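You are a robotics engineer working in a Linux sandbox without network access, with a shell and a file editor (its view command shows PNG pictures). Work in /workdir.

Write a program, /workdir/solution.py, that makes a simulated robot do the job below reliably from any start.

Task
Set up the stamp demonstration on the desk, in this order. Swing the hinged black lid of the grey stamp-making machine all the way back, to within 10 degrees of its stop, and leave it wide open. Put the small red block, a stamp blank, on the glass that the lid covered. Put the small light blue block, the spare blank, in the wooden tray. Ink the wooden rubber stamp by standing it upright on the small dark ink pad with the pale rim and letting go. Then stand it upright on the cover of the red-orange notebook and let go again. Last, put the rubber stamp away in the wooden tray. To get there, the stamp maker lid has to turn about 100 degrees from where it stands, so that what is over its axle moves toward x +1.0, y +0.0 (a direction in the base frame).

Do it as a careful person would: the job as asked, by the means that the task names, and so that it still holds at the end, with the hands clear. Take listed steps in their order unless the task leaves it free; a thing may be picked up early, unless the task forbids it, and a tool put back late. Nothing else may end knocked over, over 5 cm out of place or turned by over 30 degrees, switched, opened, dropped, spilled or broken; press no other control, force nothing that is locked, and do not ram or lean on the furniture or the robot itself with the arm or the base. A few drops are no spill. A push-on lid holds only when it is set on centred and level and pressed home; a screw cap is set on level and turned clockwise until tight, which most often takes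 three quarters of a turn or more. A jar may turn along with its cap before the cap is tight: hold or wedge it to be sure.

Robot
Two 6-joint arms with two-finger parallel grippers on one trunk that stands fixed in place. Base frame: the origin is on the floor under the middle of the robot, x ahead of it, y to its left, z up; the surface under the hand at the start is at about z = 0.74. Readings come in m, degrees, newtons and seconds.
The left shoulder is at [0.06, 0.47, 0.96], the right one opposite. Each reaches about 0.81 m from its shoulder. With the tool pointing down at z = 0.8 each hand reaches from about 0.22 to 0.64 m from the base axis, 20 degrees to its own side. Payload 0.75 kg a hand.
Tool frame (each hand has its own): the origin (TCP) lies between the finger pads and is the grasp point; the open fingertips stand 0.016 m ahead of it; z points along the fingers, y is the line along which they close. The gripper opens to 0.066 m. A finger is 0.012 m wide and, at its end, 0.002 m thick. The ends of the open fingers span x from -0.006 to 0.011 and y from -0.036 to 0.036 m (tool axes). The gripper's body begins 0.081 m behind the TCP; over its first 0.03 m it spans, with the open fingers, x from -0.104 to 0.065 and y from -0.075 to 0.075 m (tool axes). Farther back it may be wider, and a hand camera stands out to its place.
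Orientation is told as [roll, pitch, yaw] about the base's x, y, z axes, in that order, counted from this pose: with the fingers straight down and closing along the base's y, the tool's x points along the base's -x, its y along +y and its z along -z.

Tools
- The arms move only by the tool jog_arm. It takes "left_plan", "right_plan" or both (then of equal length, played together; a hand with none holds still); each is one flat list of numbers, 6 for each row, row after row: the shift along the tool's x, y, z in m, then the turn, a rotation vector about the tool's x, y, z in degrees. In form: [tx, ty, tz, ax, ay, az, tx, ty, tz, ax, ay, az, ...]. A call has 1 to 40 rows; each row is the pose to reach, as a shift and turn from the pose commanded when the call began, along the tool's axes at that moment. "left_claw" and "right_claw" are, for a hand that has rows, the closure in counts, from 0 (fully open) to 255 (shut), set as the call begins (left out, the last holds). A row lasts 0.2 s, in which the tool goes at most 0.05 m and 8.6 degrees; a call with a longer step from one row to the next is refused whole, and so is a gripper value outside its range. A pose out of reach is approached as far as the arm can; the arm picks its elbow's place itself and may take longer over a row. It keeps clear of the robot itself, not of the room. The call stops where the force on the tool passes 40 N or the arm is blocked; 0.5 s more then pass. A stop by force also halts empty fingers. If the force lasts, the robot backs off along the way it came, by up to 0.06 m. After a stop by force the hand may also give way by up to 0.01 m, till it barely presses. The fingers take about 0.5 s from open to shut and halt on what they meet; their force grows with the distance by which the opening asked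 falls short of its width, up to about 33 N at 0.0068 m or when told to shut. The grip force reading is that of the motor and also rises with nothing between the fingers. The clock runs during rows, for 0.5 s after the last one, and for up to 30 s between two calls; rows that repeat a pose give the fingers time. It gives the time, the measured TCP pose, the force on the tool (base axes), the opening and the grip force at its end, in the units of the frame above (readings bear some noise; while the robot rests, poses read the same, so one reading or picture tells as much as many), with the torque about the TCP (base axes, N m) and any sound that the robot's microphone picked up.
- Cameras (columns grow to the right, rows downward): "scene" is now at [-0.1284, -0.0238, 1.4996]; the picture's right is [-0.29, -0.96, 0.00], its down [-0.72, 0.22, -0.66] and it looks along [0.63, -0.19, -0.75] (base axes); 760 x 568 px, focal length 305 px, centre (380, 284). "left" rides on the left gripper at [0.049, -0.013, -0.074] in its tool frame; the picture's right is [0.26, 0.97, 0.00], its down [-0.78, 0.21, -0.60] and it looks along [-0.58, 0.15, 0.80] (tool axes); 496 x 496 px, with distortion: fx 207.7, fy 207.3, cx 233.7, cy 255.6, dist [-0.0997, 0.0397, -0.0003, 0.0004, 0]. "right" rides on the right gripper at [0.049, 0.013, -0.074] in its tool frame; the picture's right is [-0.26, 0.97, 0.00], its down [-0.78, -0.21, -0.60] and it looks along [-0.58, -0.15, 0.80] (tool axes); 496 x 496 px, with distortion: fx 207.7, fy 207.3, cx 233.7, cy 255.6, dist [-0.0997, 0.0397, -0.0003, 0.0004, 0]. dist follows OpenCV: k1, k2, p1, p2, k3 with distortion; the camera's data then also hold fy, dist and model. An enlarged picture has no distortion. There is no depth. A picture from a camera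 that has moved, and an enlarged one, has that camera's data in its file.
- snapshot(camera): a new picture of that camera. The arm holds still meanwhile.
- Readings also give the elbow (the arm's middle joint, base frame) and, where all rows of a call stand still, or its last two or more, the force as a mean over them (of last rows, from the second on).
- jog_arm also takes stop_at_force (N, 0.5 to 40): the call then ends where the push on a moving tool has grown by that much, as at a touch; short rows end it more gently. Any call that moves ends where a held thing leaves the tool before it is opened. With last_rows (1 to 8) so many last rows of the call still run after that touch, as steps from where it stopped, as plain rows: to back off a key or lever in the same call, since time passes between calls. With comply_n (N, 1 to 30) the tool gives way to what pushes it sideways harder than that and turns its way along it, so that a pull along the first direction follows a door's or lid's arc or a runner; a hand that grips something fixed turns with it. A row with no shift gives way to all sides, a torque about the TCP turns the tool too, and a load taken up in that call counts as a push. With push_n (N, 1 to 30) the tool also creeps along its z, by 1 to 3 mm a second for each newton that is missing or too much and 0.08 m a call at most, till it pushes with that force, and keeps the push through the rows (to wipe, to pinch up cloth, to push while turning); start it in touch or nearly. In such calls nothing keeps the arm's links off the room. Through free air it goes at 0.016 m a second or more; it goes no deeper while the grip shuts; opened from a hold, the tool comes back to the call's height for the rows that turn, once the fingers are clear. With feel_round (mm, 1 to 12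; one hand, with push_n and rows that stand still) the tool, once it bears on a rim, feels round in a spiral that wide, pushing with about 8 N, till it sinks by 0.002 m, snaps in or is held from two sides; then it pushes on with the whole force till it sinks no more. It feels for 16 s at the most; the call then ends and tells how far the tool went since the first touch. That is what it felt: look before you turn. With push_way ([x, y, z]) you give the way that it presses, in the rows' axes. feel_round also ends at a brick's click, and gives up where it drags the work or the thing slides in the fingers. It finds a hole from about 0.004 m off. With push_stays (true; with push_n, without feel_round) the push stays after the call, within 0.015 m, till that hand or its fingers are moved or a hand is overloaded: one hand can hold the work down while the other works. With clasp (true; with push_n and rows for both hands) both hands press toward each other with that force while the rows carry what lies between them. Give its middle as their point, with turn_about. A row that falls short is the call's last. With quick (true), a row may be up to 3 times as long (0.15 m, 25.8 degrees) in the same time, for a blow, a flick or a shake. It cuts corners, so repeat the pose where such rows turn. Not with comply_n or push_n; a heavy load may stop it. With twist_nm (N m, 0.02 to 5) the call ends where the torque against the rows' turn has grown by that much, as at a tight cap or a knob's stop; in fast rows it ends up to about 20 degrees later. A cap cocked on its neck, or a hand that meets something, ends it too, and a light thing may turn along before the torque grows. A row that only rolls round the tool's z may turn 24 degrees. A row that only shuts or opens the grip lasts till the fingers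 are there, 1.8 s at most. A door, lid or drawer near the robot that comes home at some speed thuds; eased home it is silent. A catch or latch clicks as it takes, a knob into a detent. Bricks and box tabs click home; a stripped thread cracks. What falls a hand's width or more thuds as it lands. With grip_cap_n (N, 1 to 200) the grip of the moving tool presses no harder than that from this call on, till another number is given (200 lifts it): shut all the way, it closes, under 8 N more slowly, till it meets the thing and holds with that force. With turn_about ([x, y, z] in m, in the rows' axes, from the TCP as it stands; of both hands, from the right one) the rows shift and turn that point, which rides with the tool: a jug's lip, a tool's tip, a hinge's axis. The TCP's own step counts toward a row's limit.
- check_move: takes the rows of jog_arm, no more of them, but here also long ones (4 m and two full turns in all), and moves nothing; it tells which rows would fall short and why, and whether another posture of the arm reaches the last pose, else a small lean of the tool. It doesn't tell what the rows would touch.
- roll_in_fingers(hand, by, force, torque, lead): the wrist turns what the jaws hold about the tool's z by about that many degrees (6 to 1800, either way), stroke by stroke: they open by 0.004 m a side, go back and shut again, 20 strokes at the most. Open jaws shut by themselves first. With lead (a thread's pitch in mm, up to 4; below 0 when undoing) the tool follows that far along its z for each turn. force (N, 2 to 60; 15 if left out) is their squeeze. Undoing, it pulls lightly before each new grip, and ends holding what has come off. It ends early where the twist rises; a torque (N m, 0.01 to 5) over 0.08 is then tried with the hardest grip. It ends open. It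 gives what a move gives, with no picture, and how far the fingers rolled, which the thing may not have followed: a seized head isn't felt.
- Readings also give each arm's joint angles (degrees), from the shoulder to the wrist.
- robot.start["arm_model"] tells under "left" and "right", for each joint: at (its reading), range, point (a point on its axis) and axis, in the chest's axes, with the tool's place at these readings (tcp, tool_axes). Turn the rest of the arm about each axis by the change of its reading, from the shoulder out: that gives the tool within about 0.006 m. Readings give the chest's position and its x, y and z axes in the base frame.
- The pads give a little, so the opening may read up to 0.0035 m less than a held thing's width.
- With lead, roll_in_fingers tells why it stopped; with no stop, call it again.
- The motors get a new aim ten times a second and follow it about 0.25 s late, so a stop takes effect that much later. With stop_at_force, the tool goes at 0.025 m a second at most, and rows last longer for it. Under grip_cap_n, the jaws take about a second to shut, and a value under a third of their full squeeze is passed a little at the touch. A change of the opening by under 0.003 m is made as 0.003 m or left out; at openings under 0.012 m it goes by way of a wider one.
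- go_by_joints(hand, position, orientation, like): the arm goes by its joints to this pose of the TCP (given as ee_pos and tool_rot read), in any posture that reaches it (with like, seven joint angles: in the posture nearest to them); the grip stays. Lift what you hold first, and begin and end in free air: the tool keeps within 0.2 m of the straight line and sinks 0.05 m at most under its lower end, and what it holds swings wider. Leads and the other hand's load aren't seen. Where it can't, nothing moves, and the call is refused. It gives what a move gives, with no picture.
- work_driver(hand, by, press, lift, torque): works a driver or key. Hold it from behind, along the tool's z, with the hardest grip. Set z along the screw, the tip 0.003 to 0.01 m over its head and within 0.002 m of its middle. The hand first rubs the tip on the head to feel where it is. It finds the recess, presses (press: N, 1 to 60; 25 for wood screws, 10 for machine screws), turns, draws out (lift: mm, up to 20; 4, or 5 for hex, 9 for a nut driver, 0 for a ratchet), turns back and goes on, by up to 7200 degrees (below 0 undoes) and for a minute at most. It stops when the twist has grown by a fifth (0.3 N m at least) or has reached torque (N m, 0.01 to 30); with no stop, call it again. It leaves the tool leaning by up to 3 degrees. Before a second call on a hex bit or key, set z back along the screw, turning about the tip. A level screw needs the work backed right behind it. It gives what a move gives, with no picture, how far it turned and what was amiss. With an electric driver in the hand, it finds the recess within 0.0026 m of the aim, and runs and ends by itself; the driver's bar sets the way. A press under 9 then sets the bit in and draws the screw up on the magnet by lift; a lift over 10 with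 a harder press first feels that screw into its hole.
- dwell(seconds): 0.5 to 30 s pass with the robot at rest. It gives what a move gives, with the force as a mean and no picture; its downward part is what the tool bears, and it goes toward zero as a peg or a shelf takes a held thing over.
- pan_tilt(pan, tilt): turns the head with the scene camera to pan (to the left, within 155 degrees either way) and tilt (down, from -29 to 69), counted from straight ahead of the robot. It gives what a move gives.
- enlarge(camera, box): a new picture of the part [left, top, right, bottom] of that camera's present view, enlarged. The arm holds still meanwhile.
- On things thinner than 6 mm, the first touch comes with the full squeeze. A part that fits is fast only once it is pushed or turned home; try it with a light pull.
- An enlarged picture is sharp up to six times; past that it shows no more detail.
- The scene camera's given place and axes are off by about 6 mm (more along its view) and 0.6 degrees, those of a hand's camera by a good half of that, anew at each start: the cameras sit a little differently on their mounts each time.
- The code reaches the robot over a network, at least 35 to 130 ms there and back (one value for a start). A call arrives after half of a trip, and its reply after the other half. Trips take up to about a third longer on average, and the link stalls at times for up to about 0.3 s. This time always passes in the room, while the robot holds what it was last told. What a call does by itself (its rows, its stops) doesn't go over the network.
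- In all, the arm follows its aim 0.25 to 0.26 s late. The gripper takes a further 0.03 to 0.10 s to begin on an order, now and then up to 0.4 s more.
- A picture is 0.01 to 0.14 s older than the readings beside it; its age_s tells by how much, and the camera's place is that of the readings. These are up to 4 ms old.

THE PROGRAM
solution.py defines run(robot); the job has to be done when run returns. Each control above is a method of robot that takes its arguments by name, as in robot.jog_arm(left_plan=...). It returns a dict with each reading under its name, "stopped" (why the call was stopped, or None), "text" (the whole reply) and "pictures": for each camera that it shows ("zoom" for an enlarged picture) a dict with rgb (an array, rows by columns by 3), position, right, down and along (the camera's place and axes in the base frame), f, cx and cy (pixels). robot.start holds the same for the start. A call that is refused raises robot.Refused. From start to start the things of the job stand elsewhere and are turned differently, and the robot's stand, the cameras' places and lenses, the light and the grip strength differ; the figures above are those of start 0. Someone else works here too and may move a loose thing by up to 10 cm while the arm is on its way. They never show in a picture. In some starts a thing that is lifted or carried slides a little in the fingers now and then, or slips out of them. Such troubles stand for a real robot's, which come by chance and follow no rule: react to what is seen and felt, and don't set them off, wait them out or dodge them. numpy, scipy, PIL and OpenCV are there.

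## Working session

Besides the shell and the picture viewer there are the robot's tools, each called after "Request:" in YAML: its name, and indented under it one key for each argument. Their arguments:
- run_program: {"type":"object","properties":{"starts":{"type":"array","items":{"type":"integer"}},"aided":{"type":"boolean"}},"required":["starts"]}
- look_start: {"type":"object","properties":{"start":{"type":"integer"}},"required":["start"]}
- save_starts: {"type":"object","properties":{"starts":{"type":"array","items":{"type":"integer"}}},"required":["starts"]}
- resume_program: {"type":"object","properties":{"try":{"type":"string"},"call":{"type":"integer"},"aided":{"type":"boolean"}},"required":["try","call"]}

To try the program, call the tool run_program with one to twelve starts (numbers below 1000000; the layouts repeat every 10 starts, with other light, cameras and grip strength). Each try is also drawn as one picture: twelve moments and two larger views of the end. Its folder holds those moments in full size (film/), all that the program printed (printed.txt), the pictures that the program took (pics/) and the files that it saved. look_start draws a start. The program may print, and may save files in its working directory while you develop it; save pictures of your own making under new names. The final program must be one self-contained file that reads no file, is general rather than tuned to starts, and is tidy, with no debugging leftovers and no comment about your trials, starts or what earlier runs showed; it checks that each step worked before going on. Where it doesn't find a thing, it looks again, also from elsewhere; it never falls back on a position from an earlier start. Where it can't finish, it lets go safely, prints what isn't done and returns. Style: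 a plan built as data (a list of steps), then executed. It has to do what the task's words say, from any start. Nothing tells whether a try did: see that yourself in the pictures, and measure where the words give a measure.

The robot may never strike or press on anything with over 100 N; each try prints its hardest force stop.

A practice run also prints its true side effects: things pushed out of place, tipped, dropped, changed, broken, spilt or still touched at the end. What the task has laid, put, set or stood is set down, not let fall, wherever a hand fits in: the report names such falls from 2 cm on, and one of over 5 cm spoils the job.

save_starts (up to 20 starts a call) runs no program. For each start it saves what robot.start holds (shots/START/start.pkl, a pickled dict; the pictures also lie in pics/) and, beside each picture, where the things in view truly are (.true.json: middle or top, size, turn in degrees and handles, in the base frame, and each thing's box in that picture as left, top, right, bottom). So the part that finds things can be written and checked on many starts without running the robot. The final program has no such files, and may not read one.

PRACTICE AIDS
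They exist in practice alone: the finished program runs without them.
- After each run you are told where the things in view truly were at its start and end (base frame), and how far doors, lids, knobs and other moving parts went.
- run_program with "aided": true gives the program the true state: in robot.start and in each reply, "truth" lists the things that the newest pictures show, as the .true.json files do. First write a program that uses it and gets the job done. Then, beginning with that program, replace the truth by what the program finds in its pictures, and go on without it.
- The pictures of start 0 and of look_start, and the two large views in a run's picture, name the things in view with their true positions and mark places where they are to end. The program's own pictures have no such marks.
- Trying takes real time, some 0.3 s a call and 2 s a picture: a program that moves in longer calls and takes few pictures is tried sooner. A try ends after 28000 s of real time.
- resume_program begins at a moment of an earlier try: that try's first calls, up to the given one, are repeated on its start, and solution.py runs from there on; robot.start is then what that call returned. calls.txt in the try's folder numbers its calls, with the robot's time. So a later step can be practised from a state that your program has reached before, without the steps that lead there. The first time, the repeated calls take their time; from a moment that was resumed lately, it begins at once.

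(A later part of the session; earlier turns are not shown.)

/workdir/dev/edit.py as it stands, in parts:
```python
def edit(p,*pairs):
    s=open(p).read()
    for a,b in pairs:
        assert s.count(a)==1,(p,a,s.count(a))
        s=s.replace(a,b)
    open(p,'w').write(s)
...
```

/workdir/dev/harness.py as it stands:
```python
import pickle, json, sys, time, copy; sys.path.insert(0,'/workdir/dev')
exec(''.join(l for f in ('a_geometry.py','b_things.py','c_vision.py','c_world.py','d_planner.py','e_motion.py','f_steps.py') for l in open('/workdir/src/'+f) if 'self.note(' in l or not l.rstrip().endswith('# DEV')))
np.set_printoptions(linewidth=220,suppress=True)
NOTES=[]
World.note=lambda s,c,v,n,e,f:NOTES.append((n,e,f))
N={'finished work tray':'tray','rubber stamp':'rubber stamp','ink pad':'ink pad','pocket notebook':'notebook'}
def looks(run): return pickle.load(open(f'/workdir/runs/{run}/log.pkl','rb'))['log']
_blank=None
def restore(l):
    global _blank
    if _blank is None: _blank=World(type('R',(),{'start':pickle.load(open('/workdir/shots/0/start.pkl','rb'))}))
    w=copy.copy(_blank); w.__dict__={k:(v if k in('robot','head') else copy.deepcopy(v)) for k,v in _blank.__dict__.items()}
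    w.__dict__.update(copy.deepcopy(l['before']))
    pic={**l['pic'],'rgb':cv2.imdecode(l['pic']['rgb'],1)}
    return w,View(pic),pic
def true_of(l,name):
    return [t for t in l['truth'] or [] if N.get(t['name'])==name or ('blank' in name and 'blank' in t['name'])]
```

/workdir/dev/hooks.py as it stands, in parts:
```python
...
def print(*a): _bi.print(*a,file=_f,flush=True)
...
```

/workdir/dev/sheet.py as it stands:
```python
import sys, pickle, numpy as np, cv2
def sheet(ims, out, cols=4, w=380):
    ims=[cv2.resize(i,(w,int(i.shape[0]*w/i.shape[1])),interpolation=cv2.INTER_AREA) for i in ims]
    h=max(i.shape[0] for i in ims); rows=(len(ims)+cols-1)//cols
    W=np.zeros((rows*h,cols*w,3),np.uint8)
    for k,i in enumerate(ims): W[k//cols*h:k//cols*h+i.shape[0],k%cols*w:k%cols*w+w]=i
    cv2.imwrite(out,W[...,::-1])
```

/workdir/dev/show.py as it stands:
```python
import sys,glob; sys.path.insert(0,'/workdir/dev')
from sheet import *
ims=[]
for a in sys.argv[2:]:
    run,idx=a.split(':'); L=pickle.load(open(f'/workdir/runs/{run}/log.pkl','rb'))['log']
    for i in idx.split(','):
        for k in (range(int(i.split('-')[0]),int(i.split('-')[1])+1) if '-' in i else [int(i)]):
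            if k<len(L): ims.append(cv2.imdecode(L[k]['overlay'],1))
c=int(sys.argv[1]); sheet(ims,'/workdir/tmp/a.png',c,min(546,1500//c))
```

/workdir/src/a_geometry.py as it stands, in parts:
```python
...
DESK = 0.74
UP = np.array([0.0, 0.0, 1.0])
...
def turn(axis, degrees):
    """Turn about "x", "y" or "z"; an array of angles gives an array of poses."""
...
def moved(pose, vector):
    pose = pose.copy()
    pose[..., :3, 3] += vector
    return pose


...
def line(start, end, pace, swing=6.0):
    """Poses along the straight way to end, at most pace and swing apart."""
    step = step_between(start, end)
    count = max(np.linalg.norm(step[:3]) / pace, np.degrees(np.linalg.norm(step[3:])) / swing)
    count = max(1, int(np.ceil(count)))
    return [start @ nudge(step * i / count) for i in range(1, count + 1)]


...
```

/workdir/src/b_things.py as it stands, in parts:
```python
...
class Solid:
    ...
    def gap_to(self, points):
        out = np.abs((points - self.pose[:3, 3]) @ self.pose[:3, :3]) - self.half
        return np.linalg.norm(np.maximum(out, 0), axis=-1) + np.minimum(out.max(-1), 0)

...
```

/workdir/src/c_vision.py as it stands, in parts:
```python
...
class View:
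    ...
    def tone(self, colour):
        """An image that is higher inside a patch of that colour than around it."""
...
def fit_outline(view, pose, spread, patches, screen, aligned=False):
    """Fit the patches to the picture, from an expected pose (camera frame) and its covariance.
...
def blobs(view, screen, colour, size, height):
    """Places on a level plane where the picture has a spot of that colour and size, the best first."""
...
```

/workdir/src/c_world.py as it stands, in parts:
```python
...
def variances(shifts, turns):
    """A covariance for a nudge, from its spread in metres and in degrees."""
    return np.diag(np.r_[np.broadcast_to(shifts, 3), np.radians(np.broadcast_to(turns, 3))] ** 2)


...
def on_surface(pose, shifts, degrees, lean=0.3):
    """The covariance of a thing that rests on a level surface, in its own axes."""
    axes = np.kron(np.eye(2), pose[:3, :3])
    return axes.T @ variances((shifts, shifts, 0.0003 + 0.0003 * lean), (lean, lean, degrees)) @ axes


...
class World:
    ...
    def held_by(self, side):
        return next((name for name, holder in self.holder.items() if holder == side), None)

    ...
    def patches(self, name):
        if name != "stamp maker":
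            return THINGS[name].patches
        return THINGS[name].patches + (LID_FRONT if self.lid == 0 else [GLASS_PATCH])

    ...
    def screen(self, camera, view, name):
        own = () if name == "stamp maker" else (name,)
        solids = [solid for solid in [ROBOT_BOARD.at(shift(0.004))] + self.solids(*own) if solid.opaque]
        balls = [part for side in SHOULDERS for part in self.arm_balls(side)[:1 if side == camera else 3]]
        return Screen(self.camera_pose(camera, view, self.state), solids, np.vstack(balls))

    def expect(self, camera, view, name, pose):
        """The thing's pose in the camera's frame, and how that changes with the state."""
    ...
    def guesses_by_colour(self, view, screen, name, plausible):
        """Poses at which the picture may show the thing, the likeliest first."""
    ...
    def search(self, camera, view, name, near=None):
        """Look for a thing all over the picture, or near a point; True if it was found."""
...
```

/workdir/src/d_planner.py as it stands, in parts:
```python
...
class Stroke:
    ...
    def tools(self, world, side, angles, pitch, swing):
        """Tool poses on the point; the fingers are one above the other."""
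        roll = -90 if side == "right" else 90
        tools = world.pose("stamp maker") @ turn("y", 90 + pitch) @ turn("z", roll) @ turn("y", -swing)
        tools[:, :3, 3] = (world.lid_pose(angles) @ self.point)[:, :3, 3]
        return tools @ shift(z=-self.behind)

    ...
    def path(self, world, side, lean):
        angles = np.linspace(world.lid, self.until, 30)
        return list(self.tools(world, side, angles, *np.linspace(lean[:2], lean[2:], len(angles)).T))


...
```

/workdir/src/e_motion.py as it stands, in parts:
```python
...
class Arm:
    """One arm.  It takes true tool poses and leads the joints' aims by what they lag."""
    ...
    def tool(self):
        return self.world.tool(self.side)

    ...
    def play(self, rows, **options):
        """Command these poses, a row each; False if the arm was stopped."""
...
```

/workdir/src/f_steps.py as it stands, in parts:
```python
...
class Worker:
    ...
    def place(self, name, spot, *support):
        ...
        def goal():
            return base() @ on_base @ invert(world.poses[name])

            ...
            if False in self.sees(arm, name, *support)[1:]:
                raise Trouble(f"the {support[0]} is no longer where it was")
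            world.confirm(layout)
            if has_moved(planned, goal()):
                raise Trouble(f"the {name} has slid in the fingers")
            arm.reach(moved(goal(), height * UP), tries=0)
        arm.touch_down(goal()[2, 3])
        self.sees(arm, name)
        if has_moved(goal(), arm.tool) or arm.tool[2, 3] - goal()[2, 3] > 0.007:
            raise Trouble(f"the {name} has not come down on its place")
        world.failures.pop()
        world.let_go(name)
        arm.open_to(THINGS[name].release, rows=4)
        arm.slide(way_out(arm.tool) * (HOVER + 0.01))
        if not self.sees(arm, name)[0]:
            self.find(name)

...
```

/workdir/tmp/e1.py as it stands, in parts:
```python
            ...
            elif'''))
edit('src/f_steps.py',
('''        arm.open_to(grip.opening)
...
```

View /workdir/tmp/a.png

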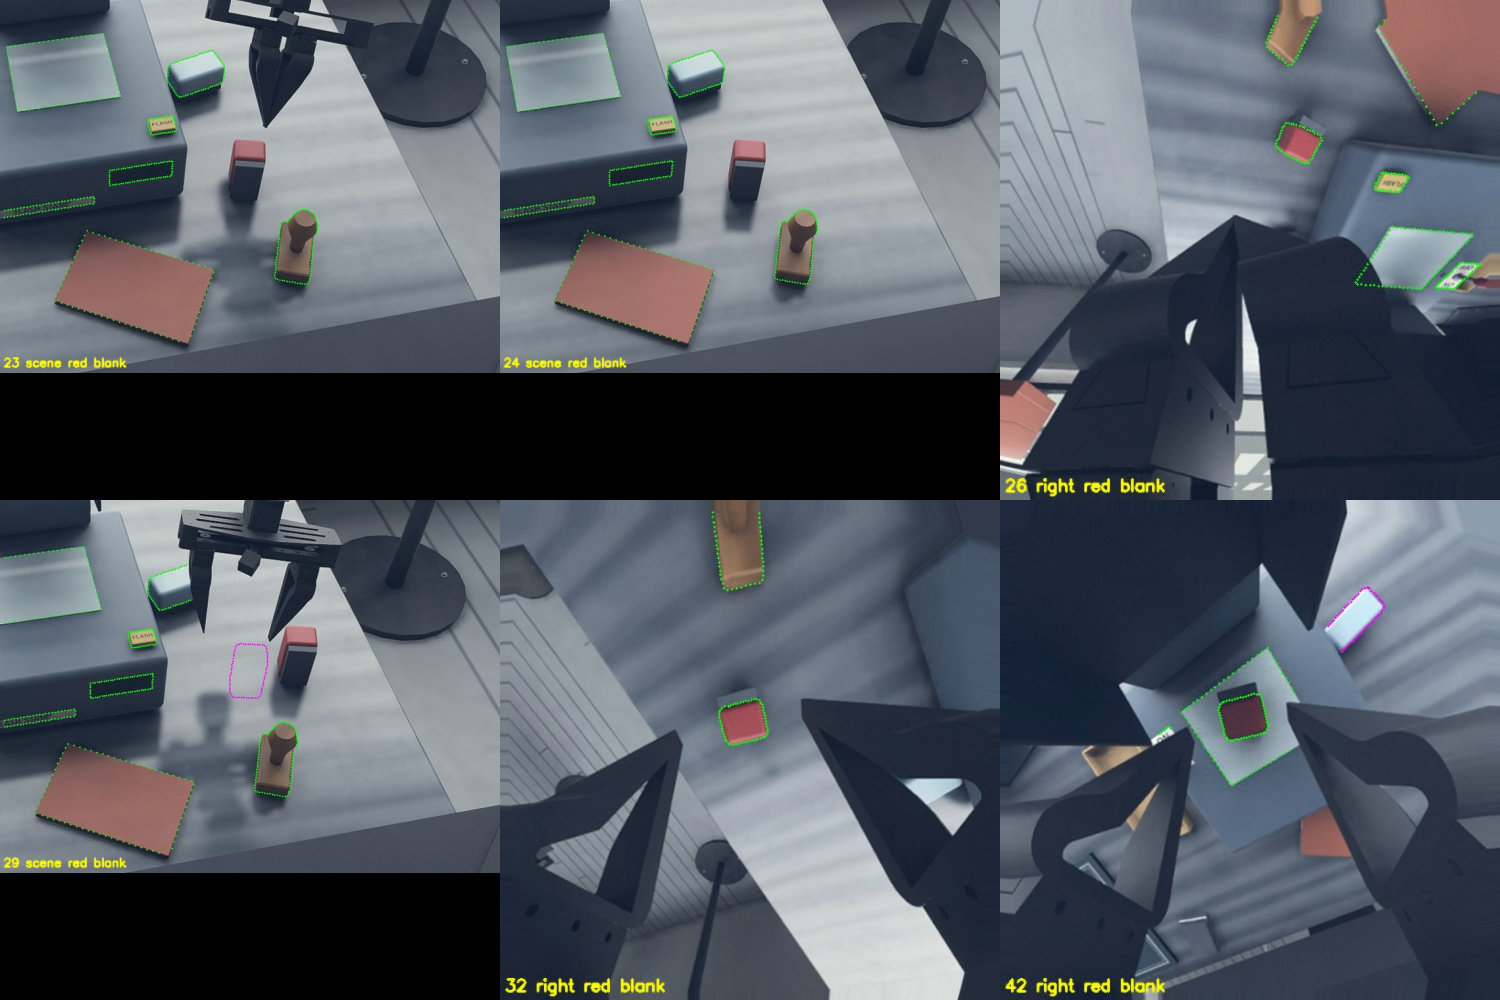

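```bash
cd /workdir && awk '/done: put the red/{p=1} p{print} /done: put the blue/{exit}' runs/011_start223/log.txt | grep -v '^         \(tray\|stam\|note\|ink\|red\|rubb\)' | cut -c1-200 | head -120
```

```text
done: put the red blank on the glass
  [28] scene ('tray',) 0.1s tray:0.94/1.0/0 stam:0.93/0.4/0
  [29] scene ('blue blank',) 0.1s stam:0.88/0.5/1 red :1.00/0.5/0 blue*:-
         blue blank: true [0.617, -0.315, 0.759] yaw 8.0 tilt 0 foot 0.74 err [136.8 166.8   0.3] 82 tilt~0
      r t=127.2 n=23 p=[ 0.318 -0.469  1.099] lag=[ 2.6  0.9 -4.5] 0.7 gap=0.0519 q=[ -0. -19. 102.   1.  97.  -0.] 
  [30] scene ('blue blank',) 0.1s stam:0.87/0.6/1 red :0.93/1.0/2 blue*:-
         blue blank: true [0.617, -0.315, 0.759] yaw 8.0 tilt 0 foot 0.74 err [136.6 166.9   0.3] 82 tilt~0
      r t=132.1 n=20 p=[ 0.619 -0.379  0.942] lag=[-2.8 -1.  -0.8] 0.9 gap=0.0519 q=[ 9. 28. 76.  0. 52. -0.] 
  [31] right ('blue blank',) 0.1s blue:0.11/1.0/8 blue*:-
         blue blank: true [0.617, -0.315, 0.759] yaw 8.0 tilt 0 foot 0.74 err [136.6 166.9   0.3] 82 tilt~0
      r t=135.2 n=11 p=[ 0.44  -0.33   0.969] lag=[ 2.1  0.1 -8.8] 0.9 gap=0.0519 q=[20. 11. 94. -0. 75. -0.] 
  [32] right ('blue blank',) 0.1s rubb:0.99/1.0/0 blue*:-
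         blue blank: true [0.617, -0.315, 0.759] yaw 8.0 tilt 0 foot 0.74 err [136.7 167.    0.3] 82 tilt~0
      r t=138.7 n=13 p=[ 0.319 -0.47   1.1  ] lag=[ 3.   0.7 -3.7] 0.9 gap=0.0519 q=[ -0. -19. 102.   1.  97.  -0.] 
  [33] scene ('blue blank',) 0.7s note:0.99/0.5/0 stam:0.94/0.4/1 rubb:0.96/1.0/0 blue*:0.89/0.5/1
         blue blank: true [0.617, -0.315, 0.759] yaw 8.0 tilt 0 foot 0.74 err [ 5.7 -5.4  0. ] -0 tilt~178
   way blue blank direct inf None relay 0.4582132565159116 [None, np.float64(0.24758412801150723)]
      r t=141.1 n=2 p=[ 0.317 -0.47   1.101] lag=[ 1.3  0.5 -3.2] 0.9 gap=0.0658 q=[ -1. -19. 102.   1.  97.  -0.] 
      r t=145.7 n=20 p=[ 0.615 -0.319  0.827] lag=[-3.1  0.6  0.3] 1.0 gap=0.0658 q=[15. 46. 63.  1. 61.  7.] 
  [34] right ('blue blank',) 0.0s blue:0.99/1.0/10
         blue blank: true [0.617, -0.315, 0.759] yaw 8.0 tilt 0 foot 0.74 err [ 0.8 -1.6  5.6] -1 tilt~179
      r t=147.2 n=3 p=[ 0.616 -0.316  0.816] lag=[0.8 2.5 3.3] 0.7 gap=0.0658 q=[16. 47. 64. -1. 58.  9.] 
  [35] right ('blue blank',) 0.0s blue:1.00/1.0/0
         blue blank: true [0.617, -0.315, 0.759] yaw 8.0 tilt 0 foot 0.74 err [ 0.5 -1.4  5.9] -1 tilt~179
      r t=148.6 n=3 p=[ 0.615 -0.317  0.791] lag=[-0.8  2.2  0.6] 0.8 gap=0.0658 q=[16. 50. 64. -1. 56.  9.] 
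  [36] right ('blue blank',) 0.0s blue:1.00/1.0/0
         blue blank: true [0.617, -0.315, 0.759] yaw 8.0 tilt 0 foot 0.74 err [ 0.4 -1.3  6.2] -1 tilt~180
      r t=150.1 n=3 p=[ 0.619 -0.317  0.771] lag=[-0.8  0.7 -0.8] 0.7 gap=0.0658 q=[16. 52. 63. -2. 55. 10.] 
  [37] right ('blue blank',) 0.0s blue:1.00/1.0/0
         blue blank: true [0.617, -0.315, 0.759] yaw 8.0 tilt 0 foot 0.74 err [ 0.4 -1.2  6.4] -1 tilt~179
      r t=151.5 n=2 p=[ 0.619 -0.317  0.771] lag=[-0.3  1.1 -0.8] 0.6 gap=0.0328 q=[16. 52. 63. -2. 55. 10.] 
  [38] right ('blue blank',) 0.0s blue:0.98/0.7/0
         blue blank: true [0.618, -0.316, 0.759] yaw 8.0 tilt 0 foot 0.74 err [-0.4 -0.4  6.4] -1 tilt~179
      r t=153.8 n=7 p=[ 0.614 -0.317  0.801] lag=[ -5.9  -0.4 -27.6] 3.0 gap=0.0328 q=[16. 49. 63. -1. 60. 10.] 
  [39] right ('blue blank',) 0.1s blue:0.99/0.6/0
         blue blank: true [0.612, -0.317, 0.789] yaw 7.0 tilt 1 foot 0.769 err [-0.4 -0.1  6.5] -0 tilt~179
   way blue blank direct inf None relay 0.2616481811357741 [0]
      r t=162.1 n=36 p=[ 0.31  -0.004  0.811] lag=[ 2.3 -1.4  4.2] 0.3 gap=0.0328 q=[62. 39. 80. -2. 53.  3.] 
  [40] right ('blue blank',) 0.1s tray:0.89/0.5/2 blue:1.00/0.7/2 ink :0.58/0.8/1/c0.42
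         blue blank: true [0.308, -0.003, 0.797] yaw 61.0 tilt 2 foot 0.777 err [-0.8 -0.4  8.4] -0 tilt~178
      r t=163.5 n=3 p=[0.311 0.004 0.799] lag=[1.3 2.  5.5] 0.6 gap=0.0328 q=[63. 41. 80. -2. 49.  4.] 
  [41] right ('blue blank',) 0.1s tray:0.87/0.5/0 blue:1.00/0.7/0 ink :0.61/0.7/5/c0.42
         blue blank: true [0.311, 0.003, 0.783] yaw 60.0 tilt 1 foot 0.764 err [-2.3  0.4  9.1] -0 tilt~180
      r t=165.0 n=3 p=[0.311 0.001 0.783] lag=[0.5 2.6 5.8] 0.6 gap=0.0328 q=[62. 42. 81. -2. 47.  4.] 
  [42] right ('blue blank',) 0.1s tray:0.87/0.5/0 blue:1.00/0.7/0 ink :0.72/0.4/0/c0.46
         blue blank: true [0.313, -0.001, 0.766] yaw 60.0 tilt 1 foot 0.746 err [-2.8  0.5  9. ] -1 tilt~180
      r t=166.5 n=3 p=[0.312 0.002 0.776] lag=[ 1.6  3.4 10.8] 1.0 gap=0.0328 q=[62. 43. 81. -2. 45.  3.] 
      r t=167.6 n=2 p=[0.312 0.003 0.776] lag=[ 2.1  4.7 14.8] 1.4 gap=0.0328 q=[62. 43. 81. -2. 45.  3.] 
      down -0.0 left 8.9
      r t=168.6 n=2 p=[0.313 0.004 0.775] lag=[ 2.9  5.8 18.7] 1.7 gap=0.0328 q=[62. 43. 81. -2. 44.  3.] 
      down 0.1 left 8.8
      r t=169.7 n=2 p=[0.314 0.005 0.775] lag=[ 3.4  6.8 22.5] 2.1 gap=0.0328 q=[62. 43. 81. -1. 44.  3.] 
      down 0.1 left 8.7
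  [43] right ('blue blank',) 0.1s tray:0.80/0.5/0 blue:1.00/0.7/1 ink :0.66/0.4/2/c0.49
         blue blank: true [0.315, 0.004, 0.759] yaw 61.0 tilt 1 foot 0.74 err [-2.2 -0.3  9.2] -0 tilt~180
put the blue blank in the tray: the blue blank has not come down on its place
      r t=172.8 n=11 p=[ 0.309 -0.004  0.823] lag=[ -2.1  -5.9 -21.2] 2.4 gap=0.0328 q=[62. 37. 81. -1. 52.  3.] 
  [44] scene ('tray',) 0.1s tray:0.96/0.9/1 stam:0.91/0.2/1
         blue blank: true [0.31, -0.006, 0.807] yaw 61.0 tilt 2 foot 0.787 err [-2.1  0.8  8.9] -1 tilt~178
   way blue blank direct inf None relay 0.28731628671503673 [0]
      r t=174.8 n=5 p=[0.335 0.073 0.815] lag=[ 2.4 -0.9  0.3] 0.2 gap=0.0328 q=[64. 54. 51. -2. 63.  4.] 
  [45] right ('blue blank',) 0.1s tray:1.00/0.4/0 blue:1.00/0.7/0
         blue blank: true [0.336, 0.071, 0.798] yaw 60.0 tilt 1 foot 0.779 err [-1.8  0.7  9.2] 0 tilt~179
      r t=176.2 n=3 p=[0.336 0.076 0.798] lag=[ 1.5 -2.3  0.1] 0.9 gap=0.0328 q=[64. 56. 51. -2. 62.  5.] 
  [46] right ('blue blank',) 0.1s tray:1.00/0.4/0 blue:1.00/0.7/0
         blue blank: true [0.336, 0.074, 0.782] yaw 60.0 tilt 1 foot 0.762 err [-1.2  1.   8.5] 0 tilt~179
      r t=177.7 n=3 p=[0.336 0.077 0.785] lag=[2.1 1.5 5.5] 0.4 gap=0.0328 q=[64. 57. 52. -2. 58.  5.] 
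  [47] right ('blue blank',) 0.1s tray:0.98/0.4/0 blue:1.00/0.7/0
         blue blank: true [0.337, 0.076, 0.769] yaw 60.0 tilt 1 foot 0.749 err [-2.2  0.   8.1] -0 tilt~180
      r t=179.1 n=3 p=[0.336 0.077 0.776] lag=[ 1.5  2.7 10.2] 0.6 gap=0.0328 q=[64. 57. 52. -2. 57.  5.] 
      r t=180.2 n=2 p=[0.337 0.078 0.775] lag=[ 2.4  4.  13.9] 0.9 gap=0.0328 q=[64. 58. 52. -2. 57.  5.] 
      down 0.5 left 8.4
      r t=181.2 n=2 p=[0.337 0.079 0.775] lag=[ 2.6  5.1 17.9] 1.1 gap=0.0328 q=[64. 58. 52. -2. 57.  5.] 
      down 0.1 left 8.3
      r t=182.3 n=2 p=[0.337 0.079 0.775] lag=[ 3.1  5.8 21.9] 1.4 gap=0.0328 q=[64. 58. 52. -2. 57.  5.] 
      down -0.0 left 8.3
  [48] right ('blue blank',) 0.0s tray:0.98/0.4/0 blue:1.00/0.7/0
         blue blank: true [0.338, 0.078, 0.759] yaw 60.0 tilt 1 foot 0.74 err [-1.6  0.8  8.5] 0 tilt~180
put the blue blank in the tray: the blue blank has not come down on its place
      r t=185.1 n=10 p=[0.333 0.07  0.818] lag=[ -0.3  -6.3 -28.5] 2.7 gap=0.0328 q=[64. 53. 52. -2. 63.  5.] 
  [49] scene ('tray',) 0.1s tray:0.95/0.7/0 stam:0.91/0.2/0 blue:1.00/0.2/2
         blue blank: true [0.334, 0.068, 0.802] yaw 60.0 tilt 2 foot 0.782 err [-1.5 -0.9  9.5] 0 tilt~177
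   way blue blank direct inf None relay 0.42871292484299395 [0]
      r t=187.9 n=9 p=[0.332 0.073 0.816] lag=[ 1.5 -1.6  0.7] 0.2 gap=0.0328 q=[ 67.  55.  50. -11.  65.  41.] 
  [50] right ('blue blank',) 0.1s tray:0.74/0.5/0 stam:1.00/0.2/2 blue:0.98/0.7/7
         blue blank: true [0.333, 0.073, 0.795] yaw 30.0 tilt 2 foot 0.775 err [-1.3 -1.   8.5] -0 tilt~179
      r t=189.4 n=3 p=[0.336 0.077 0.8  ] lag=[-1.3 -0.5 -0.8] 0.8 gap=0.0328 q=[ 66.  57.  48. -10.  65.  40.] 
  [51] right ('blue blank',) 0.1s tray:0.78/0.5/0 blue:0.99/0.7/0
         blue blank: true [0.336, 0.077, 0.781] yaw 30.0 tilt 1 foot 0.761 err [-1.2 -0.6  7.6] -0 tilt~180
      r t=190.9 n=3 p=[0.338 0.077 0.789] lag=[1.7 3.5 5. ] 0.4 gap=0.0328 q=[ 66.  58.  48. -10.  63.  39.] 
  [52] right ('blue blank',) 0.1s tray:0.68/0.5/0 blue:0.99/0.7/0
         blue blank: true [0.338, 0.077, 0.769] yaw 30.0 tilt 1 foot 0.75 err [-0.9 -0.3  8.1] 0 tilt~179
      r t=192.4 n=3 p=[0.338 0.076 0.778] lag=[3.4 3.9 8.8] 0.8 gap=0.0328 q=[66. 59. 49. -9. 62. 40.] 
      r t=193.4 n=2 p=[0.338 0.076 0.778] lag=[ 3.7  4.3 12.7] 1.1 gap=0.0328 q=[66. 59. 49. -9. 61. 40.] 
      down 0.1 left 7.7
      r t=194.5 n=2 p=[0.338 0.076 0.778] lag=[ 3.7  4.5 16.8] 1.1 gap=0.0328 q=[66. 59. 49. -9. 61. 40.] 
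      down -0.1 left 7.8
      r t=195.5 n=2 p=[0.339 0.077 0.778] lag=[ 3.8  5.5 20.6] 1.3 gap=0.0328 q=[66. 59. 49. -9. 61. 40.] 
      down 0.1 left 7.7
  [53] right ('blue blank',) 0.1s tray:0.62/0.5/1 blue:0.98/0.7/0
         blue blank: true [0.338, 0.077, 0.759] yaw 30.0 tilt 0 foot 0.74 err [-0.6 -0.2  7.4] -0 tilt~179
put the blue blank in the tray: the blue blank has not come down on its place
      r t=198.6 n=11 p=[0.332 0.07  0.824] lag=[  1.   -6.1 -26.1] 3.0 gap=0.0328 q=[66. 55. 47. -9. 69. 39.] 
  [54] scene ('tray',) 0.1s tray:0.96/0.6/0 stam:0.81/0.3/0 blue:0.99/0.3/1
         blue blank: true [0.331, 0.07, 0.805] yaw 30.0 tilt 2 foot 0.785 err [-0.5 -1.4  8.1] -0 tilt~178
   way blue blank direct inf None relay 0.3873612923183772 [0]
      r t=201.0 n=7 p=[ 0.306 -0.025  0.816] lag=[ -2.6  -1.8 -16.9] 2.2 gap=0.0328 q=[ 66.  37.  83. -15.  55.  74.] 
  [55] right ('blue blank',) 0.0s blue:0.94/0.7/0
         blue blank: true [0.305, -0.023, 0.796] yaw 0.0 tilt 1 foot 0.777 err [-0.1 -1.8  8.1] 0 tilt~180
      r t=202.8 n=5 p=[ 0.313 -0.025  0.806] lag=[0.9 2.1 2.9] 0.2 gap=0.0328 q=[ 65.  39.  83. -16.  54.  75.] 
  [56] right ('blue blank',) 0.0s blue:0.95/0.7/0
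         blue blank: true [0.312, -0.024, 0.786] yaw 0.0 tilt 0 foot 0.767 err [ 0.3 -1.2  8.4] -0 tilt~179
      r t=204.3 n=3 p=[ 0.311 -0.025  0.788] lag=[2.5 1.6 4.2] 0.5 gap=0.0328 q=[ 66.  41.  83. -17.  52.  76.] 
  [57] right ('blue blank',) 0.0s stam:- blue:0.92/0.7/0
         blue blank: true [0.31, -0.023, 0.767] yaw 0.0 tilt 0 foot 0.748 err [ 0.1 -1.8  8.8] -0 tilt~179
      r t=205.7 n=3 p=[ 0.31  -0.025  0.779] lag=[1.  2.3 8.3] 0.6 gap=0.0328 q=[ 66.  42.  83. -16.  51.  75.] 
      r t=206.8 n=2 p=[ 0.311 -0.024  0.779] lag=[ 1.5  3.2 12.4] 0.8 gap=0.0328 q=[ 65.  42.  83. -16.  51.  75.] 
      down -0.0 left 7.9
      r t=207.8 n=2 p=[ 0.311 -0.024  0.779] lag=[ 1.8  4.2 16.2] 1.1 gap=0.0328 q=[ 65.  42.  83. -16.  50.  76.] 
      down 0.1 left 7.8
```

```bash
cd /workdir && grep -n 'blue' runs/011_start223/log.txt | head -24 | cut -c1-220; python3 dev/show.py 3 011_start223:0,4,6,29,31,33
```

```text
2:  [0] scene () 1.4s note*:- tray*:- stam*:0.86/0.8/1 red *:0.96/1.0/0 rubb*:0.97/1.0/1 blue*:0.89/0.4/0 ink *:-
5:         blue blank: true [0.617, -0.315, 0.759] yaw 8.0 tilt 0 foot 0.74 err [130.  154.3   0. ] 82 tilt~0
16:  [4] scene ('stamp maker',) 0.1s tray:0.96/0.4/1 stam:0.85/1.0/0 red :0.95/0.6/1 blue:0.88/0.4/0
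18:         blue blank: true [0.617, -0.315, 0.759] yaw 8.0 tilt 0 foot 0.74 err [132.7 153.7   0. ] 82 tilt~0
127:  [29] scene ('blue blank',) 0.1s stam:0.88/0.5/1 red :1.00/0.5/0 blue*:-
128:         blue blank: true [0.617, -0.315, 0.759] yaw 8.0 tilt 0 foot 0.74 err [136.8 166.8   0.3] 82 tilt~0
130:  [30] scene ('blue blank',) 0.1s stam:0.87/0.6/1 red :0.93/1.0/2 blue*:-
131:         blue blank: true [0.617, -0.315, 0.759] yaw 8.0 tilt 0 foot 0.74 err [136.6 166.9   0.3] 82 tilt~0
133:  [31] right ('blue blank',) 0.1s blue:0.11/1.0/8 blue*:-
134:         blue blank: true [0.617, -0.315, 0.759] yaw 8.0 tilt 0 foot 0.74 err [136.6 166.9   0.3] 82 tilt~0
136:  [32] right ('blue blank',) 0.1s rubb:0.99/1.0/0 blue*:-
137:         blue blank: true [0.617, -0.315, 0.759] yaw 8.0 tilt 0 foot 0.74 err [136.7 167.    0.3] 82 tilt~0
139:  [33] scene ('blue blank',) 0.7s note:0.99/0.5/0 stam:0.94/0.4/1 rubb:0.96/1.0/0 blue*:0.89/0.5/1
140:         blue blank: true [0.617, -0.315, 0.759] yaw 8.0 tilt 0 foot 0.74 err [ 5.7 -5.4  0. ] -0 tilt~178
141:   way blue blank direct inf None relay 0.4582132565159116 [None, np.float64(0.24758412801150723)]
144:  [34] right ('blue blank',) 0.0s blue:0.99/1.0/10
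145:         blue blank: true [0.617, -0.315, 0.759] yaw 8.0 tilt 0 foot 0.74 err [ 0.8 -1.6  5.6] -1 tilt~179
147:  [35] right ('blue blank',) 0.0s blue:1.00/1.0/0
148:         blue blank: true [0.617, -0.315, 0.759] yaw 8.0 tilt 0 foot 0.74 err [ 0.5 -1.4  5.9] -1 tilt~179
150:  [36] right ('blue blank',) 0.0s blue:1.00/1.0/0
151:         blue blank: true [0.617, -0.315, 0.759] yaw 8.0 tilt 0 foot 0.74 err [ 0.4 -1.3  6.2] -1 tilt~180
153:  [37] right ('blue blank',) 0.0s blue:1.00/1.0/0
154:         blue blank: true [0.617, -0.315, 0.759] yaw 8.0 tilt 0 foot 0.74 err [ 0.4 -1.2  6.4] -1 tilt~179
156:  [38] right ('blue blank',) 0.0s blue:0.98/0.7/0
```

View /workdir/tmp/a.png

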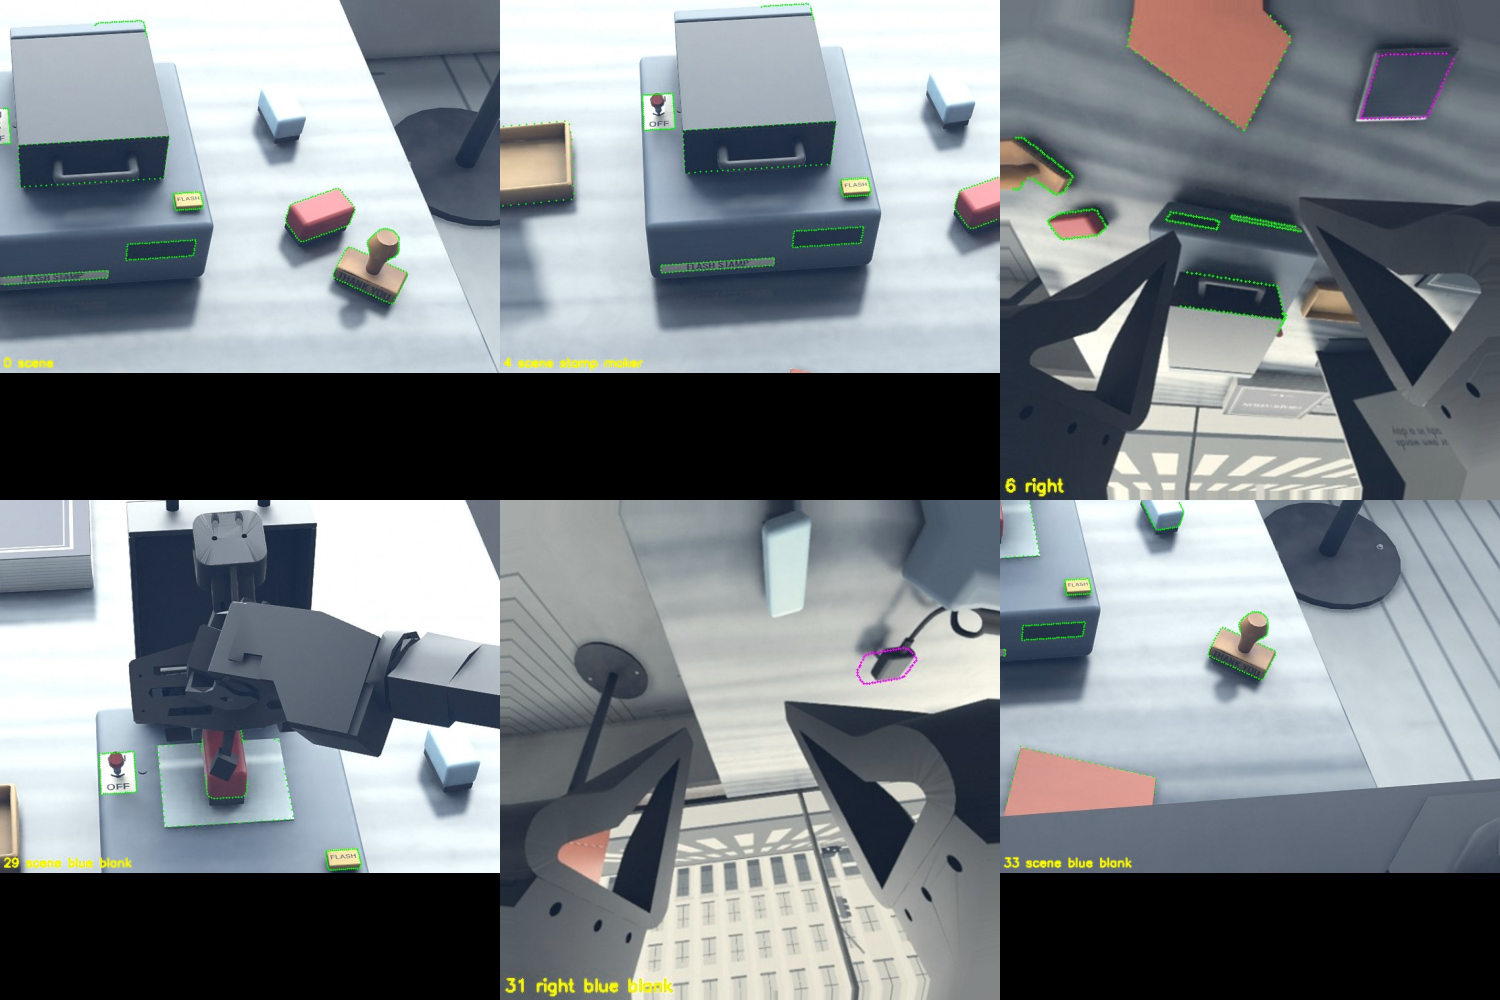

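```bash
cd /workdir && cat > tmp/d1.py <<'EOF'
import sys; sys.path.insert(0,'/workdir/dev')
from harness import *
L=looks('011_start223'); w,v,pic=restore(L[0])
for n in ('stamp maker','red blank','rubber stamp'): w.search('scene',v,n)
name='blue blank'; screen=w.screen('scene',v,name)
print(blobs(v,screen,'blue',0.048,DESK+0.023)[:12].round(3))
t=v.tone('blue'); cv2.imwrite('tmp/t.png',np.clip(t*8+100,0,255))
for pose in w.guesses_by_colour(v,screen,name,lambda s:all(so.gap_to(s)>0 for so in screen.solids)):
    e,sl=w.expect('scene',v,name,pose); sp=sl@w.spread@sl.T+on_surface(pose,0.02,10)+variances(0.0004,0.3)
    f=fit_outline(v,e,sp,w.patches(name),screen,aligned=True); print(pose[:2,3].round(3),f and (round(f.support,2),round(f.share,2),round(f.clearness,2),round(f.surprise)))
L2=looks('011_start231'); ims=[]
for i,c in ((24,(378,260)),(29,(450,240)),(32,(241,215)),(15,None)):
    _,_,p=restore(L2[i]); im=p['rgb'][...,::-1]
    if c is None: c=(380,270)
    ims.append(cv2.resize(im[c[1]-70:c[1]+70,c[0]-70:c[0]+70],(380,380),interpolation=cv2.INTER_CUBIC))
tt=cv2.cvtColor(np.clip(t*8+100,0,255).astype('u1'),cv2.COLOR_GRAY2BGR)
cv2.imwrite('tmp/a.png',np.vstack([np.hstack(ims),np.hstack([tt,pic['rgb'][...,::-1]])]))
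EOF
python3 tmp/d1.py
```

```text
[[ 0.596 -0.316  0.763]
 [ 0.676 -0.208  0.763]
 [ 0.768 -0.164  0.763]
 [ 0.772 -0.068  0.763]
 [ 0.524 -0.204  0.763]
 [ 0.468 -0.004  0.763]
 [ 0.676 -0.012  0.763]
 [ 0.388 -0.424  0.763]
 [ 0.448 -0.396  0.763]
 [ 0.456 -0.164  0.763]
 [ 0.512 -0.42   0.763]
 [ 0.516 -0.376  0.763]]
[ 0.749 -0.161] (np.float64(0.89), np.float64(0.41), np.float64(0.89), 0)
[ 0.749 -0.161] (np.float64(0.86), np.float64(0.44), np.float64(0.85), 0)
[ 0.461 -0.182] (np.float64(0.39), np.float64(0.99), np.float64(0.47), 0)
[ 0.607 -0.328] (np.float64(0.55), np.float64(0.99), np.float64(0.54), 0)
[ 0.75 -0.08] (np.float64(0.91), np.float64(0.31), np.float64(0.95), 0)
[ 0.459 -0.174] (np.float64(0.53), np.float64(0.73), np.float64(0.45), 0)[ WARN:0@0.787] global loadsave.cpp:1063 imwrite_ Unsupported depth image for selected encoder is fallbacked to CV_8U.
```

View /workdir/tmp/a.png

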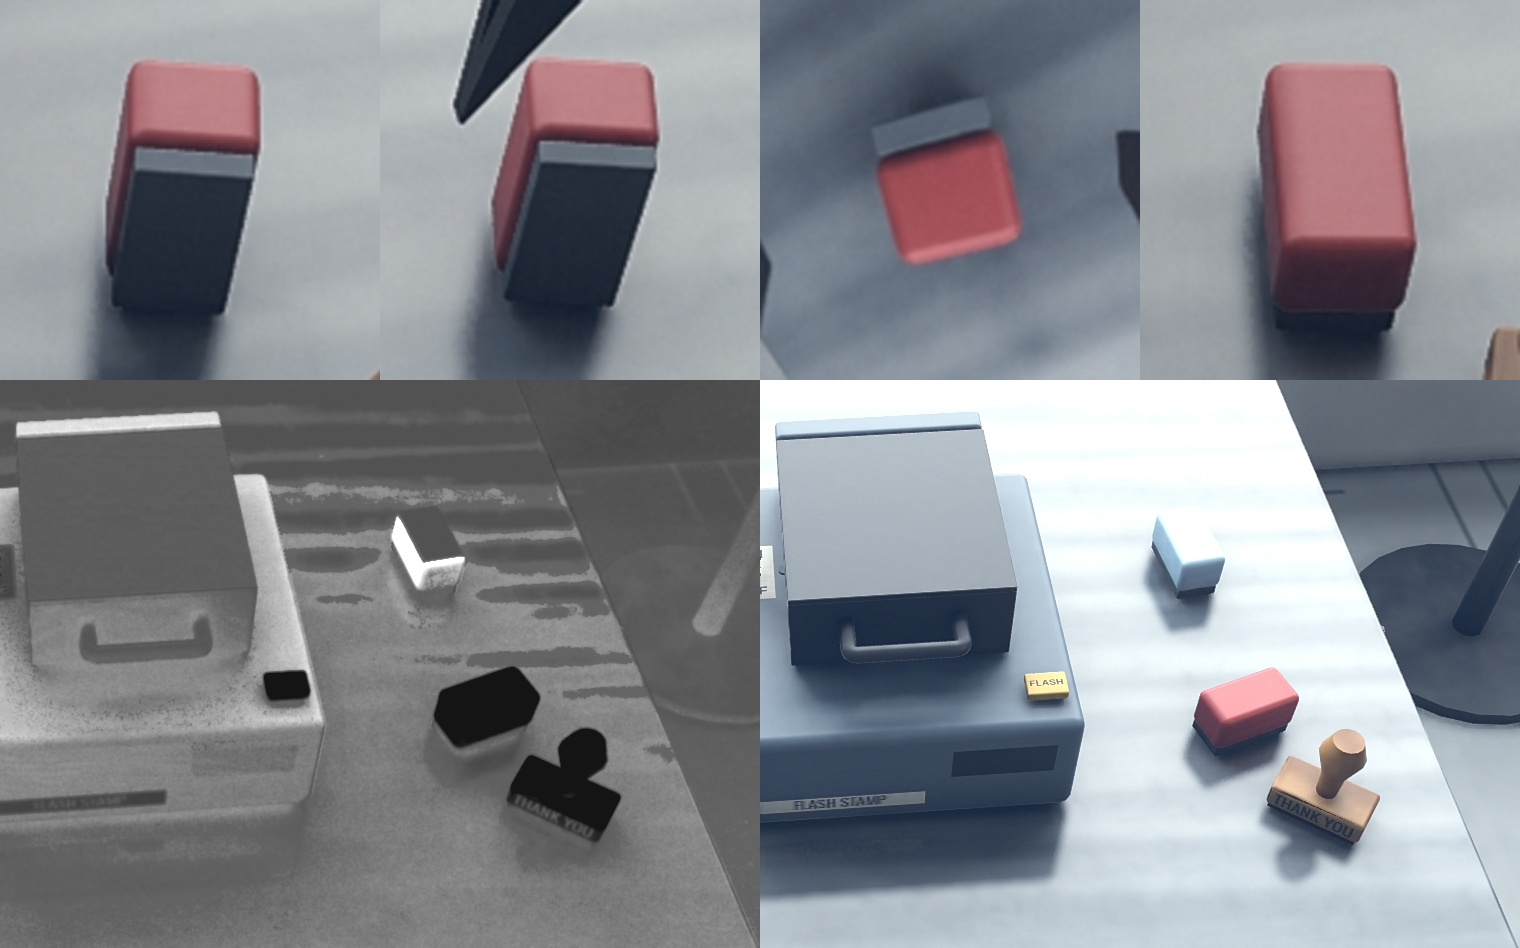

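```bash
cd /workdir && python3 - <<'EOF'
import sys; sys.path.insert(0,'/workdir/dev')
from harness import *
L=looks('011_start231'); print(true_of(L[26],'red blank')[0]); print(true_of(L[26],'rubber stamp'))
EOF
cat > dev/drops.py <<'EOF'

# ---- DEV: provoked drops
_rng=np.random.default_rng(int(abs(_time.time()*1000))%2**31)
_DROP=dict(left=DROPS_MAX)
_follow=Arm.follow
def _dropping(self,tools,pace=0.012):
    held=self.world.held_by(self.side)
    if held and pace>0.02 and _DROP['left']>0 and _rng.random()<DROPS_P.get(held,0) and len(tools)>3:
        _DROP['left']-=1; k=int(_rng.integers(1,len(tools)))
        _follow(self,tools[:k],pace)
        if _rng.random()<0.7:
            try: _follow(self,line(self.tool,moved(self.tool,0.02*UP)@turn('y',_rng.uniform(-25,25))@turn('x',_rng.uniform(-15,15)),0.01))
            except Trouble: pass
        print('DROP',held,np.round(self.world.pose(held)[:3,3],2))
        r=self.robot.jog_arm(**{f'{self.side}_plan':[0]*18,f'{self.side}_claw':40})
        self.world.readings=r
        self.world.readings=self.robot.jog_arm(**{f'{self.side}_plan':[0]*18,f'{self.side}_claw':255})
        return self.play([self.commanded])
    return _follow(self,tools,pace)
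Arm.follow=_dropping
EOF
cat > dev/build.sh <<'EOF'
#!/bin/bash
cd /workdir
F="src/a_geometry.py src/b_things.py src/c_vision.py src/c_world.py src/d_planner.py src/e_motion.py src/f_steps.py"
if [ "$1" = final ]; then cat $F | grep -v '# DEV$' > solution.py
elif [ "$1" = drops ]; then (cat $F dev/hooks.py; echo "DROPS_MAX,DROPS_P=$2,$3"; cat dev/drops.py) > solution.py
else cat $F dev/hooks.py > solution.py; fi
python3 -m py_compile solution.py && rm -rf __pycache__ && wc -l solution.py
EOF
python3 - <<'EOF'
import sys; sys.path.insert(0,'/workdir/dev')
from edit import *
edit('src/f_steps.py',("arm.tool[2, 3] - goal()[2, 3] > 0.007","arm.tool[2, 3] - goal()[2, 3] > 0.012"))
edit('dev/hooks.py',("[-700:]","[-1000:]"))
EOF
dev/build.sh drops 4 '{"red blank":0.6,"blue blank":0.4,"rubber stamp":0.7}'
```

```text
{'name': 'self-inking stamp blank', 'centre': [0.404, -0.258, 0.771], 'size': [0.062, 0.034, 0.038], 'yaw': -179.0, 'tilt': 90, 'foot_top_z': [0.74, 0.802]}
[{'name': 'rubber stamp', 'centre': [0.304, -0.282, 0.777], 'size': [0.064, 0.034, 0.074], 'yaw': -23.0, 'tilt': 0, 'foot_top_z': [0.74, 0.814]}]
1853 solution.py
```

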